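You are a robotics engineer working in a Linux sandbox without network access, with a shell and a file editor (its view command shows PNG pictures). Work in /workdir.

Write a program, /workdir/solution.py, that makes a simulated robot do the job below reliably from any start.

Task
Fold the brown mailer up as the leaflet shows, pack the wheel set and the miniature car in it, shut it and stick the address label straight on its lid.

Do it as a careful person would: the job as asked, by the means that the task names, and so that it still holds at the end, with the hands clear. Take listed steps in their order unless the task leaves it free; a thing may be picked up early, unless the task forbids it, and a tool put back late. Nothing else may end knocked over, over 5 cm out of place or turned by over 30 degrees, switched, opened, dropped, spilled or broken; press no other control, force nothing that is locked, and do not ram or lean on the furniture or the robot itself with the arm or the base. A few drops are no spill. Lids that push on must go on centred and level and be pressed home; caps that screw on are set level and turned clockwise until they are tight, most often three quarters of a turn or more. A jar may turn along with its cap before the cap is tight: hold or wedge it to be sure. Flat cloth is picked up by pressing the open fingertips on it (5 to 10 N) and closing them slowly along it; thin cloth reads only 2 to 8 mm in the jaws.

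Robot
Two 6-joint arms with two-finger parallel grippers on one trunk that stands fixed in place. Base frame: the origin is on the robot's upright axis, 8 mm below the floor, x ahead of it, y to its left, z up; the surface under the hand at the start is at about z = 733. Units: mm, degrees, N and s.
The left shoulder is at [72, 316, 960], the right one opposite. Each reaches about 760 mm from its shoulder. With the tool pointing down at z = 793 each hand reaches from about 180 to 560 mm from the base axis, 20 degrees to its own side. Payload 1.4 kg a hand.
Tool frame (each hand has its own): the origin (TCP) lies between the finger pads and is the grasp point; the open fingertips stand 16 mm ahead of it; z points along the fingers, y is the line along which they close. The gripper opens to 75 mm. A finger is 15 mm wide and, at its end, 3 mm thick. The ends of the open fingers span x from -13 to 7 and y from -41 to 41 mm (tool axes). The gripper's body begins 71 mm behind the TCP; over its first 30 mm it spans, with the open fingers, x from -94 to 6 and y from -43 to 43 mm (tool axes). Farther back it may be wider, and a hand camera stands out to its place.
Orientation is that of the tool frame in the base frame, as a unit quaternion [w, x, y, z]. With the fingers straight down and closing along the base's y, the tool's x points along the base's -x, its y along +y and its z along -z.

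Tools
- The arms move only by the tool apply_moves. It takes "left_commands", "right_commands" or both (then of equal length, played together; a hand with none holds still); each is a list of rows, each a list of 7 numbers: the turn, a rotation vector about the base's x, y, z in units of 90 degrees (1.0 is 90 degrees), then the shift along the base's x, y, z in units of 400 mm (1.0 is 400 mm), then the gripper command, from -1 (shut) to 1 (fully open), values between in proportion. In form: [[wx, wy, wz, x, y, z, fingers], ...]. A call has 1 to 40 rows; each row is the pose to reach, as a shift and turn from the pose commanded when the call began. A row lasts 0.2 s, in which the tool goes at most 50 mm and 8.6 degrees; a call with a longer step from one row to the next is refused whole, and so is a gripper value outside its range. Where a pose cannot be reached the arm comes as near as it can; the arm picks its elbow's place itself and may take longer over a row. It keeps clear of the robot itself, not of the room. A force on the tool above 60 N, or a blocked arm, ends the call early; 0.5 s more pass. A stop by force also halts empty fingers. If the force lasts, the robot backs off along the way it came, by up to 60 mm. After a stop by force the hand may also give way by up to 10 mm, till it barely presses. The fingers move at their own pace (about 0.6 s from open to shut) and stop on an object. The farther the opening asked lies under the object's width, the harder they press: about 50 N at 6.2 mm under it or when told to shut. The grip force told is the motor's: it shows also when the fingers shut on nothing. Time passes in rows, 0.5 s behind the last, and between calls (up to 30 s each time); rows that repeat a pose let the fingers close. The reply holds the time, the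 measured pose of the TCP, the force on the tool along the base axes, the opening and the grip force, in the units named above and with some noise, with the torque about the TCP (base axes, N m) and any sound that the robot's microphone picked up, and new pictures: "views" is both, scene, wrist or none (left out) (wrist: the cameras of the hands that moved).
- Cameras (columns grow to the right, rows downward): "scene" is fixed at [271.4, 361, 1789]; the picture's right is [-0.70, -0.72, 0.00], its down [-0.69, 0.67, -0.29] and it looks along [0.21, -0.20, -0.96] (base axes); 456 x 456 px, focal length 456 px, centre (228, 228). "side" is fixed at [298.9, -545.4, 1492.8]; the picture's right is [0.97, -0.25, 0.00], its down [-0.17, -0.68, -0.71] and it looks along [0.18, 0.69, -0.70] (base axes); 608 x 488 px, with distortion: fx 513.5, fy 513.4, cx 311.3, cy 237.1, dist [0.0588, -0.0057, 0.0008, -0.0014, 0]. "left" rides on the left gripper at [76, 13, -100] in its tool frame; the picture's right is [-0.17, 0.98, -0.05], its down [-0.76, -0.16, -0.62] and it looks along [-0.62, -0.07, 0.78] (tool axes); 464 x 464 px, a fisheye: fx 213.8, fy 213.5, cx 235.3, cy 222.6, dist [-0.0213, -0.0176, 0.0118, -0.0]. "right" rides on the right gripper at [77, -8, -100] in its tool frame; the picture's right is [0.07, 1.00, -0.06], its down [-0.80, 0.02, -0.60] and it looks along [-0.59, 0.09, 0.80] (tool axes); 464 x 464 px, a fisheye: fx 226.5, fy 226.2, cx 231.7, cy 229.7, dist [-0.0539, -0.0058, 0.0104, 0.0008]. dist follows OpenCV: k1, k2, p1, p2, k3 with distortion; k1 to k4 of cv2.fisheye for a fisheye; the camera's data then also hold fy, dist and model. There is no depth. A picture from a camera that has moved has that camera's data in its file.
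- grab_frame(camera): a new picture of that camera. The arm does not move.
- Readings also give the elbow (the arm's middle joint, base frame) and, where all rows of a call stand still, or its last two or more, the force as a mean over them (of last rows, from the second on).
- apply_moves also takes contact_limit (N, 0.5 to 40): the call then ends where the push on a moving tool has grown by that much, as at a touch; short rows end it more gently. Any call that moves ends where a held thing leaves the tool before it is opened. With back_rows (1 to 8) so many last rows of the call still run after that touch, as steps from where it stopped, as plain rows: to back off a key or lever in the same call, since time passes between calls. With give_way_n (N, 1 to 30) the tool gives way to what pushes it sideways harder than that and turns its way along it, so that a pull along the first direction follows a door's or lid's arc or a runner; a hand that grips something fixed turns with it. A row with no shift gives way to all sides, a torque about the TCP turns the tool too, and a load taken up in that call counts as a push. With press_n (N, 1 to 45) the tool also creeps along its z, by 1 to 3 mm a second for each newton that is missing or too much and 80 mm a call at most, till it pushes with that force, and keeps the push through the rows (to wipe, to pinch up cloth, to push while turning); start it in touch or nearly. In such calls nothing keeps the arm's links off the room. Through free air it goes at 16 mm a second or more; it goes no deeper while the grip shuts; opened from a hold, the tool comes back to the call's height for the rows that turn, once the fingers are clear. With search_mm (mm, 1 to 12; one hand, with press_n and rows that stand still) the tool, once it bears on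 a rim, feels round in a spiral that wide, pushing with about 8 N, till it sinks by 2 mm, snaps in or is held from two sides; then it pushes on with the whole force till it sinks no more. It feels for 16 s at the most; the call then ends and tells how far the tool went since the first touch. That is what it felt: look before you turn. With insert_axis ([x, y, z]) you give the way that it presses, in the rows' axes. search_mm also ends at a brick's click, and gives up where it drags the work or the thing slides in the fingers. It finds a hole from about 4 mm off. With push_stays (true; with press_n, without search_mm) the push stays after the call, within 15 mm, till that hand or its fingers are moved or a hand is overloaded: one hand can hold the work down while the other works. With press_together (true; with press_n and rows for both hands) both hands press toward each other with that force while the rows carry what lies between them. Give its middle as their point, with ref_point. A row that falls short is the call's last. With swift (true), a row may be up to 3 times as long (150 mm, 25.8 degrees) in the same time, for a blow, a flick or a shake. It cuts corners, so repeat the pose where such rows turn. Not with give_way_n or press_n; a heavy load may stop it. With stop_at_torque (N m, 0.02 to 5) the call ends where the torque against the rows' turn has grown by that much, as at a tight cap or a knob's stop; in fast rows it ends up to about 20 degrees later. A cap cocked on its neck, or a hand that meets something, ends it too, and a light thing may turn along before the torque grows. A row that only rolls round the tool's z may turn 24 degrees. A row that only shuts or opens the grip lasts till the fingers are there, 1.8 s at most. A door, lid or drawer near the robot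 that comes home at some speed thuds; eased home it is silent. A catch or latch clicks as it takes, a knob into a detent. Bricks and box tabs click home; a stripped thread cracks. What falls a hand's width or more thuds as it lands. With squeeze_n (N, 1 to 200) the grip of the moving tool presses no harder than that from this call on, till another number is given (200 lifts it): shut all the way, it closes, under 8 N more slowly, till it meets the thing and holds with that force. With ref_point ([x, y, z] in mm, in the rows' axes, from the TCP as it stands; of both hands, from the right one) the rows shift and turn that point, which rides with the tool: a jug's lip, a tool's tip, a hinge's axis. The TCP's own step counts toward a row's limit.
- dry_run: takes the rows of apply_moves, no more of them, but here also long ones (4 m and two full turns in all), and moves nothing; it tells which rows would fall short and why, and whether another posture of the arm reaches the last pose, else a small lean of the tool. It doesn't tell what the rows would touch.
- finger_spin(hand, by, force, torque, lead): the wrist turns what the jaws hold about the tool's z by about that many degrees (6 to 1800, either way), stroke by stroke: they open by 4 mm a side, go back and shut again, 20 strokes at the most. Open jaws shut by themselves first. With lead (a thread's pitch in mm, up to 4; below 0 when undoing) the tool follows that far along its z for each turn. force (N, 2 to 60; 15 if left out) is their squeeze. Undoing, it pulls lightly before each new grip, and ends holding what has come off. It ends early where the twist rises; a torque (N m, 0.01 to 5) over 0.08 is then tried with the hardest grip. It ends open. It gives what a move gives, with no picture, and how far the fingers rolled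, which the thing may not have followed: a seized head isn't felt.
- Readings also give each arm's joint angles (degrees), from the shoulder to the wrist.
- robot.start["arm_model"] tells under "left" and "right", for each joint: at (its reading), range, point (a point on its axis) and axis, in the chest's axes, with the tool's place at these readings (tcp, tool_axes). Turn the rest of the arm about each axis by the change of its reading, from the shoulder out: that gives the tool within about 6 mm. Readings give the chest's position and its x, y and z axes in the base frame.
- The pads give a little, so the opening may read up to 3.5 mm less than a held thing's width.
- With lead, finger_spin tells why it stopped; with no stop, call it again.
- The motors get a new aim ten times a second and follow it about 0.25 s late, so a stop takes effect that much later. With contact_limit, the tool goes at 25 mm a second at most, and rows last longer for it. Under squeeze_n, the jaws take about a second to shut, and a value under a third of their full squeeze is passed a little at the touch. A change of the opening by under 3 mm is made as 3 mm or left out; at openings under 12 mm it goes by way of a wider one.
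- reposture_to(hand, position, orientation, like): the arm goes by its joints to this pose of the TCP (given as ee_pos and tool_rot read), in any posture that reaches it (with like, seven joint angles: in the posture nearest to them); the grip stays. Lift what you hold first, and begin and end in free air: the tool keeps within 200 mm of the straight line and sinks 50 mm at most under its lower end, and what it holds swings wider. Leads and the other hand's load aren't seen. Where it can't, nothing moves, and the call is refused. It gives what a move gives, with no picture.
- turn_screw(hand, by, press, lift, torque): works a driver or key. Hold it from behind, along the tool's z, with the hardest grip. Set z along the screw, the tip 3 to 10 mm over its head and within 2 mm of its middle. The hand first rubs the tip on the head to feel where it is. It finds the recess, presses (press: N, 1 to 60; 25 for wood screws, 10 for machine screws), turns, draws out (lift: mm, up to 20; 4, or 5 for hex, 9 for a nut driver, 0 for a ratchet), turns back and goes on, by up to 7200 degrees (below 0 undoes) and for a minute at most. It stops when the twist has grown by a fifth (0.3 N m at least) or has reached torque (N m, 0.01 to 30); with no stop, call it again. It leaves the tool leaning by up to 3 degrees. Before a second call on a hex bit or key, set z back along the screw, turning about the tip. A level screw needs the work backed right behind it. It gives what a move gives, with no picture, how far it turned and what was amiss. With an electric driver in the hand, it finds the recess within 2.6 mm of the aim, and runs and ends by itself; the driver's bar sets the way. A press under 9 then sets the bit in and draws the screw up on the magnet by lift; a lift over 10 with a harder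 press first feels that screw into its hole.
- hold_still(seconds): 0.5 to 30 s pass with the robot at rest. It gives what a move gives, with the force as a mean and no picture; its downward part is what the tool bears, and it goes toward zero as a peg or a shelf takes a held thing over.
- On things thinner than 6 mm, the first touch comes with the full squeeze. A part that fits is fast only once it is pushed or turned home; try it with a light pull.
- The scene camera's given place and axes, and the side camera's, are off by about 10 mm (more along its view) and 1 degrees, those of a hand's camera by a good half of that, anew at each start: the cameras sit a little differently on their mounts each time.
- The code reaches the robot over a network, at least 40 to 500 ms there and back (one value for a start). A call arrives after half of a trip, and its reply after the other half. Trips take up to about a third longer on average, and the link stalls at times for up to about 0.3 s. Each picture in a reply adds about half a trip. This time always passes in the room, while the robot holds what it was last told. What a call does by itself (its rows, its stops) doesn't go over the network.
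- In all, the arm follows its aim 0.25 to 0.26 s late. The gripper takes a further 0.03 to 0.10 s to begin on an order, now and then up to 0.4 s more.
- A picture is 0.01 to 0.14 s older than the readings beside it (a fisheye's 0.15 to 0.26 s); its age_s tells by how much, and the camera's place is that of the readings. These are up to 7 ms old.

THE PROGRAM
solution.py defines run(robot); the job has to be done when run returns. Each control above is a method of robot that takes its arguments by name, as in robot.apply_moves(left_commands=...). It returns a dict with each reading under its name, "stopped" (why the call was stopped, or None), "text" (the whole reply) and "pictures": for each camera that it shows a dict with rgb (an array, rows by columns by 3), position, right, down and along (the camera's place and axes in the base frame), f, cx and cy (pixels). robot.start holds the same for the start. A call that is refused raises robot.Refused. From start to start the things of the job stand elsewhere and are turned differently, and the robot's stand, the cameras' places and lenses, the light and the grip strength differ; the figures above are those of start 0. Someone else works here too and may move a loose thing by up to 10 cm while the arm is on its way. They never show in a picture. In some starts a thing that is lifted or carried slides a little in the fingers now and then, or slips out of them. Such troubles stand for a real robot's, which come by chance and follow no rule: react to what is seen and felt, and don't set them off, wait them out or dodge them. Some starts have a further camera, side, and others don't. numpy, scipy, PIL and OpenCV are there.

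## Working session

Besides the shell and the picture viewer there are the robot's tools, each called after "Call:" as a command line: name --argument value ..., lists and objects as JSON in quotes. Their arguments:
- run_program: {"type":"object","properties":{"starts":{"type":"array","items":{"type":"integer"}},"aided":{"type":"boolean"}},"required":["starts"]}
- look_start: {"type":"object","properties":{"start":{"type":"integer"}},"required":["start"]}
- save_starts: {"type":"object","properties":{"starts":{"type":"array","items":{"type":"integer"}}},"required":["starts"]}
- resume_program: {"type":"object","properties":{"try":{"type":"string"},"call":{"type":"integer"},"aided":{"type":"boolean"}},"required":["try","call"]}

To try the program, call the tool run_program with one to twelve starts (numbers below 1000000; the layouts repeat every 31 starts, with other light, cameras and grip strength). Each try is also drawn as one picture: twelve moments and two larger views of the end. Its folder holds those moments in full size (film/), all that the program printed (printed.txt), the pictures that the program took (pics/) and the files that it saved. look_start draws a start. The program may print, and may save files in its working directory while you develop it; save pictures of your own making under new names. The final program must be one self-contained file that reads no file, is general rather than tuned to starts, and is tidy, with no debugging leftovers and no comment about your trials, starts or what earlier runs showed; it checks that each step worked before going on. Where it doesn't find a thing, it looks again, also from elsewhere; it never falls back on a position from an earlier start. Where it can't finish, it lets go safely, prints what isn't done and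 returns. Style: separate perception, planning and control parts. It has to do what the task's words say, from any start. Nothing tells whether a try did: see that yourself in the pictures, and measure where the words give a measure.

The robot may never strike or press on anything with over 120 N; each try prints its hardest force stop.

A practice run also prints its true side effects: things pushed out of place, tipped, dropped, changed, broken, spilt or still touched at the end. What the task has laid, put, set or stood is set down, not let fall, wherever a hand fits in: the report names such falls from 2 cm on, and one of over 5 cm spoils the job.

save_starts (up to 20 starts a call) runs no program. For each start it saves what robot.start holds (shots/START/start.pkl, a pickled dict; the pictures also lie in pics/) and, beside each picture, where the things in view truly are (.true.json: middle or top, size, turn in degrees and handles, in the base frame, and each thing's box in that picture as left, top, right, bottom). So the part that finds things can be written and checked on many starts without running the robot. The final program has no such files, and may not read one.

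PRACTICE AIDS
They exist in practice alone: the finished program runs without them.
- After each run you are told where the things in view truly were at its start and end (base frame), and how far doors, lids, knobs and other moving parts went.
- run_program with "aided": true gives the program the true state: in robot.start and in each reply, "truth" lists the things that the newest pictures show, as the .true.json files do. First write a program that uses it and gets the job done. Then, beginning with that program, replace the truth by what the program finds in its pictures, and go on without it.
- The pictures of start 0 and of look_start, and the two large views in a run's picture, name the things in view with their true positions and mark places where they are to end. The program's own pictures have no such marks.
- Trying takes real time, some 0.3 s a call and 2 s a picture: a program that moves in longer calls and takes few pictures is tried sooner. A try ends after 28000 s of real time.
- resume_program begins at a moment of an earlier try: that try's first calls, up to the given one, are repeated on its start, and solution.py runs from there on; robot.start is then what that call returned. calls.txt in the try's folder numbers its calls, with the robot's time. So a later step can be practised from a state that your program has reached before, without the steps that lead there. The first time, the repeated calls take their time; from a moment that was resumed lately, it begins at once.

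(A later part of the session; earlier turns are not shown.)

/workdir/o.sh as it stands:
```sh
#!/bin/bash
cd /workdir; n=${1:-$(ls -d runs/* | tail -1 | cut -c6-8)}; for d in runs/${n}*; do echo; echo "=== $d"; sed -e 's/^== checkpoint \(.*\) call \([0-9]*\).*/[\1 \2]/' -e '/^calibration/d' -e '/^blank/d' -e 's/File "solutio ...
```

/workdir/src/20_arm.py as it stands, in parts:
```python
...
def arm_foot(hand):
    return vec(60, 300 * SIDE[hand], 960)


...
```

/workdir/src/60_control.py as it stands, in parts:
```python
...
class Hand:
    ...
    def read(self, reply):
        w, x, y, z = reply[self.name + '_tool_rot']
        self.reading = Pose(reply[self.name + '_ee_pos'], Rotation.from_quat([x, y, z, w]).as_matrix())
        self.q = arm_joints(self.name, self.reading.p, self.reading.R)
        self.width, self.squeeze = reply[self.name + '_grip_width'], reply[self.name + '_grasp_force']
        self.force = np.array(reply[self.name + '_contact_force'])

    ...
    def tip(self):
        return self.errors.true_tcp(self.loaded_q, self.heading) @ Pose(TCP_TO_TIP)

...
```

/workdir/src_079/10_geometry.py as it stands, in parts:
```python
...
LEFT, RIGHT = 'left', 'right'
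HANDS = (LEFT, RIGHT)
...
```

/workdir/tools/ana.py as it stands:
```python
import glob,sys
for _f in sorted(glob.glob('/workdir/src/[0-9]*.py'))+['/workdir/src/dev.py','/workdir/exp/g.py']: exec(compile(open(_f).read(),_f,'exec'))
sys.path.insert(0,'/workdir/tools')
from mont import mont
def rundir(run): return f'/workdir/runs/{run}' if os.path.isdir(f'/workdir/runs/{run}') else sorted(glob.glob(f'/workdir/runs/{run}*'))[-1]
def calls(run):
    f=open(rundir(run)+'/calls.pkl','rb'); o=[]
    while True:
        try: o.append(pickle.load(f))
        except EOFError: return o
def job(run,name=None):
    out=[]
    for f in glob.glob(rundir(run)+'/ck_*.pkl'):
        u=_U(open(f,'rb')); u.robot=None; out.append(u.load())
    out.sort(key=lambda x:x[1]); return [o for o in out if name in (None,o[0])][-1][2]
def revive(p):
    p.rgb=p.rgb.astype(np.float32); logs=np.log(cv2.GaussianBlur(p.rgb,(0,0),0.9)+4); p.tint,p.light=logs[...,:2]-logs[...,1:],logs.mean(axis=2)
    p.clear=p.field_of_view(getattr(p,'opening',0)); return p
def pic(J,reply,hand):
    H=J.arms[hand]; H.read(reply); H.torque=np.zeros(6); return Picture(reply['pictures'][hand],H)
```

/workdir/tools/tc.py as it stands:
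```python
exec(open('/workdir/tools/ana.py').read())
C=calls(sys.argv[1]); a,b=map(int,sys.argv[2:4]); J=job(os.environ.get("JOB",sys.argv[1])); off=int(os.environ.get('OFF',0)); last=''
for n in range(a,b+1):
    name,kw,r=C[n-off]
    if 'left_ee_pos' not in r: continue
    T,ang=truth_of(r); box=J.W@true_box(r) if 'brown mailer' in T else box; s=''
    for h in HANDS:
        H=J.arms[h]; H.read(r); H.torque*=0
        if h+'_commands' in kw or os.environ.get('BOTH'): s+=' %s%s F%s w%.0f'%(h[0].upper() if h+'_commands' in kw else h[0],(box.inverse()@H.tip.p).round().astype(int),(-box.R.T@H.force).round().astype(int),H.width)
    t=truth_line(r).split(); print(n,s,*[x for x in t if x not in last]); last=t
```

```bash
cd /workdir && ./o.sh | grep -v 'l\[-15 '
```

```text
=== runs/096_start63
table [56.7 534.1 732.1] 13 480.0 feeder [562.9 -124. ] -84 stations 400,100,10:19 390,-20,-90:2 380,-80,-90:13 380,-60,-100:3 400,100,-90:3
[survey 20][slide_blank 83]
 #106 r[-45 -71 27] e[-10 3 -4] F[1 -1 -31] w69 F=42
 #111 fit 0.76 [3 2 0] F=12(16)
[prise_edges 111][back_wall 139]
#144 left hand out of reach (row 8: meet the robot's body; short by 4.0 mm and 1.0 degrees)
 #150 r[45 -22 31] e[4 -16 -14] F[-1 5 -3] w0 F=69 moved[3 14 8] t0
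 #151 r[45 -14 25] e[-3 -18 -19] F[1 9 -15] w0 F=76
 #155 fit 0.55 [2 -2 -1]
 #157 fit 0.60 [4 3 1]
 #160 r[45 -22 31] e[1 -12 -5] F[3 5 -4] w0 F=131
 #161 r[45 -14 25] e[4 -14 -3] F[-1 11 -21] w0 rfe=-31 F=148 lfe=-31
[front_wall 167]
#190 left hand out of reach (row 1: meet the robot's body; short by 13.0 mm and 3.0 degrees)
 #196 l[-192 0 96] e[11 1 -2] F[2 1 2] w75 
[left_ears 220]
#237 heard: click, click
 #239 l[-76 30 20] e[-3 -10 -11] F[-1 0 -28] w28 
[left_wall 243][right_ears 286]
#294 right hand out of reach (row 13: meet the robot's body; short by 5.0 mm and 1.0 degrees)
#295 heard: click, click
[right_wall 303][pack 348][crease_lid 401]
[shut 428]
label r [-1.6 -4.6 -1.9] 1.00
label r [0. -0.4 0.7] 1.00
label l [3. -3.7 -0.4] 0.92
[stick_label 446]
label l [-0.4 0. 0.4] 1.00
[smooth_label 490]
=== runs/096_start67
table [190.1 465.8 724.3] 2 480.0 feeder [572.9 -238. ] -87 stations 400,20,0:0 420,0,-90:0 410,100,-90:7 380,-60,-100:3 410,100,-90:3
[survey 20]
 #55 fit 0.43 [5 3 2]
 #63 fit 0.46 [4 1 2]
[slide_blank 88][prise_edges 116][back_wall 144]
 #157 fit 0.61 [-1 1 0] lfe=-13(-9) rfe=-13(-9)
[front_wall 159]
 #169 l[-90 -100 102] e[0 -1 -1] F[-3 -1 2] w40 F=84 B=82 moved[26 -30 -88] t0
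[left_ears 207]
#218 stopped in row 3 (left hand): the held thing left the tool
#227 heard: click, click
 #229 l[-76 30 20] e[-3 -11 -13] F[-1 1 -27] w28 
[left_wall 235]
 #246 l[-90 -100 102] e[0 -1 -1] F[-3 -1 1] w40 moved[-99 -11 0] t0
#275 the right forearm leant on something, up to 5 N
[right_ears 279]
#288 heard: click, click
[right_wall 294]
 #304 l[-90 -100 102] e[1 0 0] F[-2 -1 1] w40 moved[162 -33 -11] t0
[pack 339]
 #352 l[-35 85 149] e[3 -4 10] F[0 4 -1] w2 B=85 lW=-4 lid=-19 flap=112 moved[2 7 -2] t0
[crease_lid 392]
 #401 l[-90 -100 102] e[0 0 0] F[-1 0 2] w40 moved[-159 6 8] t0
[shut 419]
label r [-1.1 1.9 -0.4] 1.00
label r [0.8 -1.5 0. ] 0.92
label l [0. -5.6 0.7] 0.85
[stick_label 437]
label l [1.5 0.8 -0.4] 1.00
[smooth_label 481]
=== runs/096_start82
table [348.3 367.6 734.5] -7 464.0 feeder [512.5 -443.5] -135 stations 420,40,10:1 450,0,-90:0 450,0,-90:1 450,0,-90:0 400,100,-90:3
[survey 20][slide_blank 102]
 #113 l[0 245 10] e[-6 10 4] F[0 -2 -8] w73 flap=12
[prise_edges 130][back_wall 158]
 #166 r[45 -22 31] e[1 -28 -20] F[-1 8 -1] w0 F=72 moved[1 5 3] t0
 #167 r[45 -14 25] e[-1 -30 -22] F[2 12 -14] w0 F=79
 #181 fit 0.66 [-1 -2 -1] rfe=-35(-40)
[front_wall 181]
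 #206 l[-185 0 12] e[-12 -3 4] F[1 1 -9] w74 lI=11
[left_ears 229]
#248 heard: click, click
[left_wall 254][right_ears 288]
#296 heard: click, click
[right_wall 303][pack 339]
 #352 l[-35 85 149] e[2 -4 11] F[2 3 -3] w2 B=84 lW=-7 lid=-20 flap=113 moved[2 6 -2] t0
[crease_lid 392]
#424 right hand out of reach (row 3: meet the robot's body; short by 23.0 mm and 5.0 degrees)
Backing off: right hand out of reach, approached as far as the arm can: row 3 (row 3: the arm would meet the robot's body; short by 23.0
[shut 436]
label r [-1.5 0.4 -0.4] 0.83
label r [-1.5 -1.1 0.7] 0.75
label l [3.9 -7.7 -0.4] 0.87
[stick_label 454]
 #477 l[0 -33 0] e[-1 -7 0] F[0 1 -9] w0 moved[0 0 0] t8
 #480 l[20 -33 0] e[-1 -5 0] F[0 1 -9] w0 moved[0 0 0] t7
 #498 fit 0.94 [0 -1 0] lid=83(91)
label l [-1.9 2.2 -0.4] 1.00
[smooth_label 498]
=== runs/096_start84
table [222.2 570.8 733.3] 3 568.0 feeder [440.2 -307. ] -108 stations 420,40,10:1 420,20,-90:0 380,120,-80:3 450,0,-90:0 400,100,-90:3
[survey 20]
 #48 minia [409. 479.] 27 [74. 30.] err [-6.4 -0.9] -0
 #56 fit 0.56 [8 -5 1]
[slide_blank 82]
 #110 fit 0.85 [1 1 1] F=10(14)
[prise_edges 110][back_wall 138]
 #145 r[-70 -65 44] e[0 -10 -5] F[0 1 3] w0 F=62
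 #147 r[45 -14 25] e[-8 -11 -2] F[0 8 -16] w0 rfe=-28 lfe=-28 F=147
[front_wall 151][left_ears 199]
#220 heard: click, click
[left_wall 226][right_ears 269]
#279 heard: click, click
[right_wall 285][pack 330][crease_lid 383]
[shut 410]
label r [1.6 1.4 1.1] 0.98
label r [-0.8 0.8 0.7] 0.81
label l [-1.4 -4.3 -0.4] 0.85
[stick_label 428]
label l [3. -0.5 0.4] 1.00
[smooth_label 472]
=== runs/096_start89
table [210.7 455.8 736. ] 0 444.0 feeder [466.7 -426.2] -129 stations 390,20,0:1 420,20,-90:0 420,20,-90:2 420,20,-90:2 400,100,-90:3
[survey 20]
 #48 wheel [582. 290.] 180 [78. 48.] err [-6.3 1.2] 2
[slide_blank 89][prise_edges 117]
 #133 r[-10 -46 15] e[2 -1 -1] F[-3 0 2] w0 rO=2 moved[-18 -33 -1] t6
 #134 r[-10 -46 11] e[2 -1 0] F[1 1 -1] w0 moved[0 0 0] t5
 #135 r[-10 -46 3] e[2 -1 0] F[2 2 -29] w0 moved[0 -1 1] t0
 #138 l[-20 14 25] e[-6 10 -24] F[0 -6 -7] w0 B=99
[back_wall 158]
 #165 r[-70 -65 44] e[-2 -10 -10] F[0 0 3] w0 F=60
 #166 r[45 -22 31] e[1 -11 -12] F[1 6 -2] w0 F=67 moved[1 23 12] t0
 #167 r[45 -14 25] e[-4 -17 -23] F[2 7 -12] w0 F=70
 #171 fit 0.69 [2 1 0] rfe=-9(0)
#173 right hand out of reach (row 17: meet the other arm; short by 8.0 mm and 2.0 degrees)
 #175 r[45 -22 31] e[2 -11 -15] F[1 4 -1] w0 F=68 moved[-2 22 12] t0
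 #176 r[45 -14 25] e[-4 -13 -23] F[0 10 -18] w0 F=74
 #182 fit 0.70 [2 2 0] lfe=-6(-0)
#184 right hand out of reach (row 16: meet the other arm; short by 9.0 mm and 3.0 degrees)
 #187 r[45 -22 31] e[4 -11 -13] F[5 4 0] w0 F=67 B=84 moved[-4 24 11] t0
 #188 r[45 -14 25] e[-4 -12 -22] F[1 11 -23] w0 F=75
 #194 fit 0.65 [1 0 0] lfe=-13(-0)
#196 right hand out of reach (row 14: meet the other arm; short by 3.0 mm and 2.0 degrees)
Backing off: right hand out of reach, approached as far as the arm can: row 1 (row 1: the arm would meet the other arm; short by 14.0
 #222 fit 0.76 [3 3 0] lfe=-26(-0)
do | fold_front_wall | tries | <run_path>.Failure: the front wall does not stay up

=== runs/096_start90
table [217.4 528.5 720.2] 9 480.0 feeder [590.1 -325.6] -90 stations 400,20,0:0 430,20,-90:0 430,20,-90:1 430,20,-90:2 410,100,-90:2
[survey 20]
 #53 fit 0.28 [24 0 0]
 #61 fit 0.41 [12 0 0]
 #69 fit 0.28 [46 -1 1]
 #77 fit 0.53 [9 1 1]
 #85 fit 0.29 [39 0 0]
 #93 fit 0.17 [-27 34 16]
 #101 fit 0.12 [-33 38 -13]
 #118 fit 0.13 [-20 41 58]
 #126 fit 0.44 [0 14 0]
 #134 fit 0.49 [3 12 0]
 #143 fit 0.61 [5 3 1]
 #144 fit 0.55 [6 3 1]
do | slide_blank | tries | <run_path>.Failure: the flat mailer could not be slid into place
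```

```bash
cd /workdir && sed -n '/^class Cage/,/^def plan_turn/p' src/56_stations.py | head -75; BOTH=1 python3 tools/tc.py 096_start90 50 70 | sed 's/  */ /g; s/\[ /[/g' | awk '$1!=54&&$1!=55&&$1!=56&&$1!=57&&$1!=62&&$1!=63&&$1!=64&&$1!=65'; echo; BOTH=1 python3 tools/tc.py 096_start82 411 424 | sed 's/  */ /g; s/\[ /[/g'
```

```text
class Cage:
    """Two facing nooks of the flat blank; with a fingertip in each, it has to follow the hands."""

    def __init__(self, left, right, risk):
        self.nooks, self.risk = {LEFT: left, RIGHT: right}, risk

    @staticmethod
    def stance(hand, tips):
        """For fingertips at these places: the way to the shoulder, the camera's side, and the lean toward the shoulder.

        The hand leans no more than its reach asks for, since a fingertip that is pushed ahead digs into the table.
        """
        homeward = (arm_foot(hand) - tips) * (1, 1, 0)
        return unit(homeward), SIDE[hand] * np.cross(unit(homeward), Z), np.interp(np.linalg.norm(homeward, axis=-1), [480, 680], [-10, 40])

    def step(self, hand, blank, w, gap=1.0, down=0.0):
        """The fingertip's edge stays level where the hand leans, or it would ride up onto the card."""
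        nook = self.nooks[hand]
        homeward, outward, lean = self.stance(hand, blank @ nook)
        axes = pointing(Z, outward, lean * homeward).R
        tip = nook + np.sign(nook) * (gap + np.abs(blank.R.T @ axes) @ (7, 2.4, 0)) + w * Z
        return Step(Pose(blank @ tip, axes), 0, -down * Z)

    def tolls(self, placed, table):
        """By how much the hands lack reach, room or table under them, for each pose of the blank."""
        lacks, arms = [], []
        for hand, nook in self.nooks.items():
            tips = placed(nook + 12 * np.sign(nook))
            homeward, _, lean = self.stance(hand, tips)
            reach = np.linalg.norm((tips - arm_foot(hand))[..., :2], axis=-1)
            lacks += [(reach - 560) / 20, reach - 640, 240 - reach, 245 - tips[..., 0], 24 - table.margin(tips), 35 - table.clearance(tips)]
            lacks += [15 - table.clearance(tips + (1.2 * lean[..., None] + side) * homeward) for side in (-66, 66)]
            arms.append([tips + share * (arm_foot(hand) - tips) * (1, 1, 0) for share in (0, 0.2, 0.4)])
        lacks.append((235 - np.min([np.linalg.norm(left - right, axis=-1) for left, right in product(*arms)], axis=0)) / 2)
        return self.risk + toll(lacks)


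def cages():
    ear_and_wall, ear_and_wing, wing_and_flap = vec(135, HALF_DEPTH, 0), vec(102, 115, 0), vec(WING_HINGE, 210, 0)
    return [Cage(*(nook * (end, 1, 1), ear_and_wall * (-end, -1, 1))[::order], risk)
            for nook, risk in ((ear_and_wall, 0), (wing_and_flap, 1), (ear_and_wing, 1)) for end in (-1, 1) for order in (1, -1)]


def plan_strokes(start, goal, table):
    """Cages, each with a stretch of poses, that slide the flat blank to its goal past the feeder and without tipping it."""
    new_grip, all_cages = 12.0, cages()
    dx, dy, turned = np.meshgrid(np.arange(-200, 241, 20), np.arange(-320, 341, 20), np.arange(0, 360, 6), indexing='ij')
    x, y, yaw = goal.p[0] + dx, goal.p[1] + dy, goal.yaw + turned

    def placed(point):
        spots = x + 1j * y + np.exp(1j * np.radians(yaw)) * complex(*point[:2])
        return np.stack([spots.real, spots.imag, np.full(x.shape, start.p[2])], axis=-1)

    room = np.min([table.clearance(placed(point)) for point in FLAT_OUTLINE if np.hypot(*point[:2]) > 110], axis=0)
    tolls = 1 + np.hypot(dx, dy) / 300 + toll([20 - room, 60 - table.margin(placed(BALANCE_POINT))])
    tolls = np.array([tolls + cage.tolls(placed, table) for cage in all_cages])
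    there = (dx == 0) & (dy == 0) & (turned == 0)
    to_go = np.where(there, tolls, np.inf)
    for _ in range(90):
        to_go = np.minimum(to_go, tolls + minimum_filter(np.minimum(to_go, to_go.min(axis=0) + tolls + new_grip), (1, 3, 3, 3),
                                                         mode=3 * ['nearest'] + ['wrap']))
    cell = np.unravel_index(np.argmin(np.hypot(x - start.p[0], y - start.p[1]) + np.abs(wrap(yaw - start.yaw))), x.shape)
    strokes, pose = [], start
    while not there[cell]:
        cage, poses = np.argmin([costs[cell] for costs in to_go]), [pose]
        onward = np.minimum(to_go[cage], to_go.min(axis=0) + tolls[cage] + new_grip)
        while onward[cell] == to_go[cage][cell] and not there[cell]:
            near = np.ravel_multi_index(np.add(cell, list(product((0, -1, 1), repeat=3))).T, x.shape, ('clip', 'clip', 'wrap'))
            cell = np.unravel_index(near[np.argmin(onward.flat[near])], x.shape)
            pose = level_pose(x[cell], y[cell], start.p[2], yaw[cell])
            poses.append(pose)
        strokes.append((all_cages[cage], poses))
    return strokes


50 L[-148 -67 36] F[-6 3 -1] w0 R[151 69 30] F[1 0 0] w0 box [483, 93, 720] -168 t0
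51 L[-149 -67 6] F[1 0 -6] w0 R[151 69 0] F[-1 -1 -6] w0
52 L[-149 -65 7] F[2 0 -1] w0 R[149 68 1] F[-2 -2 -1] w0
53 L[-35 -69 3] F[2 -2 0] w0 R[140 153 1] F[1 4 -2] w0 [474, 90, -167
58 L[-152 -66 34] F[5 -3 1] w0 R[150 70 31] F[1 0 -1] w0
59 L[-151 -65 8] F[-2 1 -7] w0 R[151 70 -1] F[-1 1 -7] w0
60 L[-150 -62 8] F[0 1 0] w0 R[150 70 1] F[-2 -2 -2] w0 89,
61 L[-42 -69 3] F[2 -1 1] w0 R[139 149 1] F[1 2 -2] w0 [469, 86, -165
66 L[-149 -69 33] F[2 -2 -1] w0 R[152 72 29] F[1 0 -1] w0
67 L[-152 -68 7] F[-2 0 -6] w0 R[152 71 0] F[-1 -1 -6] w0
68 L[-150 -63 8] F[4 -2 -1] w0 R[148 68 1] F[-2 -2 -2] w0
69 L[-52 -68 3] F[2 -2 0] w0 R[144 136 1] F[1 3 -2] w0 [465, 81, -161
70 L[-48 -84 20] F[0 -1 1] w0 R[162 157 19] F[0 0 -1] w0

411 L[-16 -31 75] F[-1 -1 -3] w75 r[83 -28 61] F[-2 1 -19] w0 box [398, 102, 736] -90 t0 F=89 lid=73 flap=102 lT=89 lW=93 rbe=90 rfe=90 rO=90 rT=94 rI=86 rW=94
412 L[-17 -37 57] F[-1 -2 -3] w75 r[83 -28 61] F[-1 2 -20] w0 lid=91 flap=88
413 L[-21 -41 53] F[0 1 -18] w75 r[83 -28 61] F[-1 1 -20] w0
414 l[-21 -41 53] F[0 1 -19] w75 R[79 -27 66] F[-1 1 -2] w0 lid=92 rT=93
415 l[-33 -41 44] F[-1 2 -19] w75 R[68 -26 83] F[4 -5 10] w0 [400, 79, 752] -91 t11 lfe=90 rT=92 rI=87
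416 L[-28 -28 51] F[0 0 0] w75 r[67 -17 87] F[-1 0 4] w0 [389, 80, 761] -92 t14
417 L[-32 -28 123] F[0 1 1] w75 r[68 -13 87] F[-1 -1 3] w0 [383, 83, 763] -91 t16 lid=91 lT=89
418 L[-188 -38 214] F[-1 0 0] w0 R[2 9 210] F[1 0 1] w0 [318, 8, 736] -105 t0 B=91 lid=84 flap=95 lT=88 lW=89
419 L[-259 19 187] F[-1 1 1] w0 R[33 100 187] F[0 2 1] w0 rfe=90
420 L[-231 -42 151] F[1 -3 0] w0 r[33 100 187] F[0 0 0] w0 lfe=90 lO=90
421 l[-231 -42 151] F[1 -1 -1] w0 R[229 -41 150] F[0 2 1] w0 lI=91 rfe=90
422 l[-230 -43 151] F[0 -1 0] w0 R[81 -26 105] F[-1 0 -1] w0 B=91 F=89 lid=84 flap=95
423 l[-230 -43 151] F[0 -1 -1] w0 R[82 -25 74] F[0 1 -2] w0 lW=89
424 l[-231 -39 148] F[0 -1 0] w0 R[82 -31 61] F[-1 1 -6] w0 739] -104 t9
```

```bash
cd /workdir && cat > /tmp/v.py <<'EOF'
exec(open('/workdir/tools/ana.py').read())
R=[]
for d in sorted(glob.glob('runs/09[026]*')):
    try: J=job(d[5:]); C=calls(d[5:])
    except Exception: continue
    for n,(name,kw,r) in enumerate(C[:130]):
        if 'left_commands' in kw and 'right_commands' in kw and not r['pictures'] and r['left_contact_force'][2]>3 and r['right_contact_force'][2]>3:
            for h in HANDS:
                H=J.arms[h]; H.read(r); H.torque*=0
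                if H.tip.p[2]<J.table_height+12: R.append((int(d[-2:]),h==RIGHT,H.q[2],H.tip.p[2]-J.table_height,np.linalg.norm((H.tip.p-arm_foot(h))[:2]),np.degrees(np.arccos(-H.tip.R[2,2])),H.q[3]))
R=np.array(R)
for lo,hi in((28,38),(38,44),(44,50),(50,58),(58,70),(70,180)):
    k=(R[:,2]>=lo)&(R[:,2]<hi)
    if k.any(): print(lo,hi,k.sum(),'z',np.percentile(R[k,3],[0,50,100]),'reach',np.percentile(R[k,4],[0,100]).round(),'lean',np.percentile(R[k,5],[0,100]).round())
print(R[np.argsort(-R[:,3])[:14:2]])
EOF
python3 /tmp/v.py | sed 's/  */ /g; s/\[ /[/g'; sed -n 1,75p src/56_stations.py
```

```text
28 38 18 z [-1.1 6. 9.1] reach [480. 571.] lean [1. 12.]
38 44 2 z [0.4 2.7 5. ] reach [508. 532.] lean [3. 4.]
44 50 10 z [-1.6 -0.6 0.4] reach [465. 625.] lean [1. 25.]
50 58 1 z [-1.1 -1.1 -1.1] reach [480. 480.] lean [7. 7.]
58 70 3 z [-2.1 -2. -0.8] reach [430. 444.] lean [10. 10.]
70 180 54 z [-2.3 -0.7 1.4] reach [235. 435.] lean [9. 23.]
[[90. 0. 30.4 9.1 560.6 9. 63.9]
 [90. 0. 30.2 7.8 560.6 8.6 64.2]
 [90. 0. 31. 7.2 518.5 0.7 73.5]
 [90. 0. 32.3 7. 551.4 6.8 65. ]
 [90. 0. 32.5 6.5 569.2 11. 60.4]
 [90. 0. 31.9 5.4 525.2 1.2 70.9]
 [90. 0. 35.1 3. 490.6 6.4 76.4]]


# =====================================================================================================
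# Planning: where on the table each part of the work is done, and how the flat blank gets there
# =====================================================================================================

FLAT_OUTLINE = np.vstack(Mailer(Pose()).rims())
WALLS_UP = {'front': 90, 'back': 90}
BALANCE_POINT = vec(0, 55, 0)
BEHIND_THE_LID = level_grid(Pose((0, 150, 0)), 110, 100, 20).reshape(-1, 3)


class Workload:
    """What a series of moves asks of the mailer's place: reach, free room, and table under it."""

    LANES = vec(-100, -20, 60, 140, 220)

    def __init__(self, moves, shapes, x, y, yaw):
        self.usual = level_pose(x, y, USUAL_TABLE_HEIGHT, yaw)
        self.tcps = [{hand: self.poses(hand, moves, level_pose(x, lane, USUAL_TABLE_HEIGHT, yaw)) for hand in HANDS} for lane in self.LANES]
        steps = [step for move in moves for step in move.steps]
        hull = np.vstack([step.pose @ np.vstack([gripper_hull(step.grip or 0), CAMERA_HULL]) for step in steps]
                         + [rim for angles in shapes for rim in Mailer(Pose(), angles).rims()])
        self.hull = 10 * np.unique(np.round(hull / 10), axis=0)
        self.feet = np.array([step.pose @ (0, side * (step.grip or 0) / 2, 0) for step in steps for side in (-1, 1)
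                              if step.pose.p[2] < 10 and step.push[2] < -1] + [(u, v, 0) for u in (-70, 70) for v in (-50, 50)])

    @staticmethod
    def poses(hand, moves, place):
        """Where the TCP will be, and where it has to be sent for the soft arm to give each push."""
        def led(step):
            q = arm_joints(hand, step.pose @ -TCP_TO_TIP, step.pose.R)
            torques = push_torques(hand, q, step.pose @ step.contact, step.push)
            return place.inverse() @ arm_chain(hand, q + torques * (JOINT_GIVE + 1 / JOINT_STIFFNESS))[0]

        steps = [step for move in moves if move.hand == hand and move.options['speed'] < FAST for step in move.steps]
        tcps = [step.pose @ Pose(-TCP_TO_TIP) for step in steps] + [led(step.within(place)) for step in steps if step.push.any()]
        return np.array([tcp.p for tcp in tcps]), np.array([tcp.R for tcp in tcps])

    def cost(self, pose, table):
        tcps = self.tcps[np.argmin(np.abs(self.LANES - pose.p[1]))]
        left = np.vstack([reserves(hand, pose @ p, pose.R @ R) for hand, (p, R) in tcps.items()])
        short = np.maximum(7 - left.min(axis=1), 0)
        distance, angle = self.usual.gap(pose)
        lacks = (21 - table.clearance(pose @ self.hull).min(), 20 - table.margin(pose @ self.feet).min(), 8 - 3 * left[:, -1].min())
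        return 0.3 * short.max() + 3 * short.mean() + toll(lacks) + (distance / 80) ** 2 + (angle / 12) ** 2


def toll(lacks):
    return sum(np.maximum(lack / 5, 0) ** 2 for lack in lacks)


def workloads(pinch):
    rolled = {hand: dict.fromkeys(held_by_tabs(hand), 90) for hand in HANDS}

    def end_wall(hand):
        return (prise(hand, 'inner') + fold_ear(hand, 'back') + fold_ear(hand, 'front') + roll_end_wall(hand, True)
                + square_end_wall(hand) + press_end_wall(hand, 44))

    walls = (prise(LEFT, 'flap') + prise(RIGHT, 'front') + HOLD_FOR_LID + take_flap() + swing_lid() + set_back_wall(1)
             + HOLD_FOR_FRONT_WALL + set_front_wall(1) + GRIP_FOR_TURNING)
    packing = [packing_pose(u, Grasp(Block(Pose(), (75, 50, 20)), 0, PACKING_LEAN)) for u in PACKING_PLACES.values()]
    packing = ([Move(LEFT, packing)] + crease_flap(0, 0)
               + [move for hand in HANDS for move in HOLD_BY_FRONT_WALL[hand] + crease_wing(hand)])
    label = [Move(move.hand, [step.within(LABEL_PLACE) for step in move.steps]) for move in pinch.lay() + PIN_LABEL + pinch.leave()[:2]]
    box = {**rolled[LEFT], **rolled[RIGHT]}
    return {'long walls': Workload(walls, [{}], 400, 0, CROSSWISE),
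            LEFT: Workload(GRIP_FOR_TURNING + HOLD_FOR_EARS + HOLD_FOR_ROLLING + end_wall(LEFT) + draw_walls_in(LEFT), [WALLS_UP], 420, 0, FACING),
            RIGHT: Workload(HOLD_BY_LEFT_WALL + end_wall(RIGHT), [rolled[LEFT]], 420, 20, FACING),
            'packing': Workload(packing, [box], 420, 20, FACING),
            'closing': Workload(GRIP_FOR_TURNING + HOLD_BY_RIGHT_RIM + tuck_flap_in(0, 65) + press_lid() + label, [box], 440, 20, FACING)}


def plan_stations(loads, table):
    """A pose of the mailer for each workload; one that follows another keeps its pose unless a shift pays."""
```

```bash
cd /workdir && cat > /tmp/v.py <<'EOF'
exec(open('/workdir/tools/ana.py').read())
R=[]
for d in sorted(glob.glob('runs/09[026]*')+glob.glob('runs/08[5-9]*')):
    try: J=job(d[5:]); C=calls(d[5:])
    except Exception: continue
    for n,(name,kw,r) in enumerate(C[:130]):
        if 'left_commands' in kw and 'right_commands' in kw and not r['pictures'] and r['left_contact_force'][2]>3 and r['right_contact_force'][2]>3:
            for h in HANDS:
                H=J.arms[h]; H.read(r); H.torque*=0
                if H.tip.p[2]<J.table_height+14 and H.q[2]<46: R.append('%s %s q%s z%.1f dq%s F%s'%(d[-2:],h[0],H.q[1:4].round().astype(int),H.tip.p[2]-J.table_height,(np.delete(r[h+'_joint angles'],2)-H.q)[1:4],np.round(r[h+'_contact_force'][2])))
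print(*sorted(R)[::2],sep='\n')
EOF
python3 /tmp/v.py | sed 's/  */ /g; s/\[ /[/g'
```

```text
63 r q[71 45 70] z-1.2 dq[0.1 -0.2 0.1] F5.0
63 r q[72 45 70] z-1.6 dq[0.1 -0.1 0.1] F6.0
63 r q[78 32 75] z1.4 dq[-0.1 0.2 -0.1] F5.0
63 r q[79 31 60] z1.6 dq[0.2 -0.5 0.3] F6.0
65 r q[74 43 46] z-1.8 dq[-0.1 0.1 -0. ] F5.0
65 r q[75 43 35] z-2.1 dq[-0. 0. -0.1] F6.0
67 r q[73 44 55] z0.4 dq[-0. 0.1 0. ] F5.0
68 r q[78 40 34] z1.8 dq[0.2 -0.5 0.3] F7.0
71 l q[79 30 70] z-2.3 dq[0.4 -0.7 0.5] F4.0
73 r q[78 34 74] z2.1 dq[-0.1 0.3 -0.1] F6.0
77 l q[78 33 78] z-1.1 dq[0. -0. -0.1] F6.0
81 r q[73 42 66] z5.0 dq[0.1 -0.2 0.1] F5.0
82 l q[74 45 38] z-0.0 dq[0. -0.2 0.1] F6.0
82 r q[72 44 65] z-0.7 dq[-0.1 0.1 -0.1] F6.0
86 r q[76 36 76] z-0.2 dq[-0. 0. -0.1] F5.0
87 r q[74 45 50] z0.4 dq[0.1 -0.1 0. ] F6.0
90 l q[79 31 69] z7.2 dq[-0.1 0.2 -0.2] F5.0
90 l q[79 32 65] z7.0 dq[-0. -0. 0.1] F6.0
90 l q[79 32 71] z7.3 dq[0. 0.1 -0. ] F6.0
90 l q[79 33 59] z8.3 dq[0.2 -0.3 0.2] F6.0
90 l q[79 33 64] z5.5 dq[-0.1 0.2 -0.1] F7.0
90 l q[80 30 64] z9.1 dq[-0. 0.1 -0. ] F6.0
```

```bash
cd /workdir && ls && wc -l src/*.py && cat mk.sh && cat exp/g.py
```

```text
__pycache__
cal_off.pkl
exp
layouts.pkl
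mk.sh
o.sh
o2.sh
old
pics
runs
shots
solution.py
src
src_077
src_079
start0
tools
v
   121 src/10_geometry.py
   138 src/20_arm.py
   123 src/30_mailer.py
    39 src/35_things.py
    93 src/40_camera.py
   139 src/42_fit.py
   107 src/44_track.py
   129 src/46_site.py
    67 src/50_paths.py
   317 src/52_folds.py
   154 src/54_goods.py
   187 src/56_stations.py
   191 src/60_control.py
   624 src/70_job.py
    37 src/base0.py
    95 src/dev.py
    33 src/kin0.py
  2594 total
#!/bin/bash
cd /workdir; cat src/[0-9]*.py src/dev.py "$@" > solution.py; python3 tools/lint.py

LONG={'B':'back','F':'front','lid':'lid','flap':'flap'}
for _n,_s in (('left','l'),('right','r')): LONG.update({_s+'be':_n+' back ear',_s+'fe':_n+' front ear',_s+'O':_n+' outer',_s+'T':_n+' top',_s+'I':_n+' inner',_s+'W':_n+' wing'})
USE_TRUTH=False
class DevJob(Job):
    def __init__(s,robot):
        super().__init__(robot); s.ang={}; s.W=Pose(); s.tb=None; s.nfit=0; s.note()
    def note(s):
        T,a=truth_of(s.robot.moved); s.ang.update(a)
        if 'brown mailer' in T: s.tb=true_box(s.robot.moved); s.tilt=T['brown mailer'].get('tilt',0)
    def play(s,moves,frame=None):
        for m in moves:
            before=dict(s.ang); b=s.tb; super().play([m],frame); s.note(); H=s.arms[m.hand]; R=(frame or s.mailer.pose).R.T
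            ch=' '.join('%s=%.0f'%(k,v) for k,v in s.ang.items() if abs(v-before.get(k,0))>=2); e=R@(H.tip.p-H.aim.p)
            if b and (s.tb.gap(b)[0]>6 or s.tb.gap(b)[1]>3 or s.tilt>2) and not (frame and frame.p[0]>100 and s.tb.gap(frame)[0]<12 and s.tilt<3): ch+=' moved%s t%d'%(difference(b,s.tb)[[0,1,5]].round().astype(int),s.tilt)
            t=truth_of(s.robot.moved)[0].get('address label')
            if t and s.verbose and frame and frame.p[2]>s.table_height+50: ch+=' label%s %.0f t%d'%((frame.inverse()@(s.W@t['centre'])).round().astype(int),t['yaw']+s.W.yaw-frame.yaw,t['tilt'])
            if (ch and s.verbose) or (abs(m.steps[-1].pose.p[0]+15)<.1 and m.steps[-1].push.any() and 40<m.steps[-1].grip<60) or 'moved' in ch or np.abs(e).max()>10: print('   #%d %s%s e%s F%s w%.0f'%(s.robot.n,m.hand[0],m.steps[-1].pose.p.round().astype(int),e.round().astype(int),(-R@H.force).round().astype(int),H.width),ch)
    def calibrate(s,v,d):
        P=super().calibrate(v,d); s.note()
        if s.tb: s.W=s.mailer.pose@s.tb.inverse(); print('blank',s.mailer.pose.p,'%.0f'%s.mailer.pose.yaw,'off',(s.mailer.pose.p-s.tb.p),'%.1f'%s.W.yaw)
        if s.calibration.cost>(100 if s.table else 40): print('cal cost %.0f'%s.calibration.cost)
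        if not s.table: s.dump('survey',P,s.mailer)
        return P
    def dump(s,name,P,*more):
        Q=[copy(p) for p in P]
        for p in Q: p.rgb=p.rgb.astype(np.uint8); p.tint=p.light=p.clear=None
        with open(name+'.pkl','wb') as f: _P(f).dump((Q,s.palettes,*more))
    def fit(s,P,expected,ranges):
        s.note(); f=super().fit(P,expected,ranges); true=s.tb and Mailer(s.W@s.tb,{LONG[k]:v for k,v in s.ang.items() if abs(v)>=1 or LONG[k] in expected.angles})
        if true: true.pose.p[2]=s.table_height
        s.dump('fit_%03d'%s.robot.n,P,expected,ranges,true)
        if not true: print(' #%d fit %.2f'%(s.robot.n,f.agreement),f.mailer.pose.p[:2],'%.0f'%f.mailer.pose.yaw,*['%s=%.0f'%(k,f.mailer.angles[n]) for k,n in LONG.items() if n in ranges]); return f
        d=difference(true.pose,f.mailer.pose)[[0,1,5]]; off={k:f.mailer.angles.get(n,0) for k,n in LONG.items() if n in ranges and abs(f.mailer.angles[n])>5 and abs(f.mailer.angles[n]-s.ang.get(k,0))>4 or k in truth_of(s.robot.moved)[1] and k[1:] not in 'TI' and abs(f.mailer.angles.get(n,0)-s.ang.get(k,0))>8}
        off={k:v for k,v in off.items() if not (k=='flap' and (s.ang.get(k,0)<0 or s.ang.get('lid',0)>80) or k[1:] in('be','fe') and s.ang.get(k[0]+'O',0)>85)}
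        if off or np.abs(d).max()>4 or f.agreement<(.6 if expected.angles else .5): print(' #%d fit %.2f'%(s.robot.n,f.agreement),d.round().astype(int),*['%s=%.0f(%.0f)'%(k,v,s.ang.get(k,0)) for k,v in off.items()])
        if USE_TRUTH: f=type('F',(),dict(mailer=Mailer(f.mailer.pose if np.abs(d).max()<3 or not expected.angles else true.pose,true.angles),good=True))
        return f
    def locate_good(s,name):
        g=super().locate_good(name); t=truth_of(s.robot.moved)[0].get(name)
        if t and (np.abs((g.pose.p-s.W@t['centre'])[:2]).max()>6 or abs(wrap(g.pose.yaw-t['yaw'],180))>5): print(' #%d'%s.robot.n,name[:5],g.pose.p[:2].round(),'%.0f'%g.pose.yaw,g.size[:2].round(),*(('err',(g.pose.p-s.W@t['centre'])[:2],'%.0f'%wrap(g.pose.yaw-t['yaw'],180)) if t else ()))
        return g
    def survey(s):
        super().survey(); t=s.table; print('table',t.pose.p,'%.0f'%t.pose.yaw,t.depth,'feeder',t.feeder.pose.p[:2],'%.0f'%t.feeder.pose.yaw,'stations',*['%d,%d,%.0f:%.0f'%(*p.p[:2],p.yaw,s.loads[n].cost(p,t)) for n,p in s.stations.items()])
_fl=fit_label
def fit_label(p,pose):
    l,sh=_fl(p,pose); print('label',p.hand[0],difference(pose,l)[[0,1,5]],'%.2f'%sh); return l,sh
LAST=None
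VERBOSE=''.split()
HOLDS=lambda: {**{k:v for k,v in globals().items() if k.startswith(('HOLD_','GRIP_')) and isinstance(v,list)},**HOLD_BY_FRONT_WALL}
@harness
def run(robot):
    name,J=restore(robot); J=J or DevJob(robot); names=[f.__name__ for f in Job.STEPS]
    if name: J.pinch=getattr(J,'pinch',None); J.hold=HOLDS().get(J.hold_name)
    if name=='survey' or name and not getattr(J,'quarter_turn',None): J.plan()
    for n in names[names.index(name)+1 if name else 0:]:
        J.verbose=n in VERBOSE; J.do(getattr(type(J),n)); J.hold_name=next((k for k,v in HOLDS().items() if v is J.hold),None); checkpoint(robot,n,J)
        if n==LAST: return
    J.come_clear()
```

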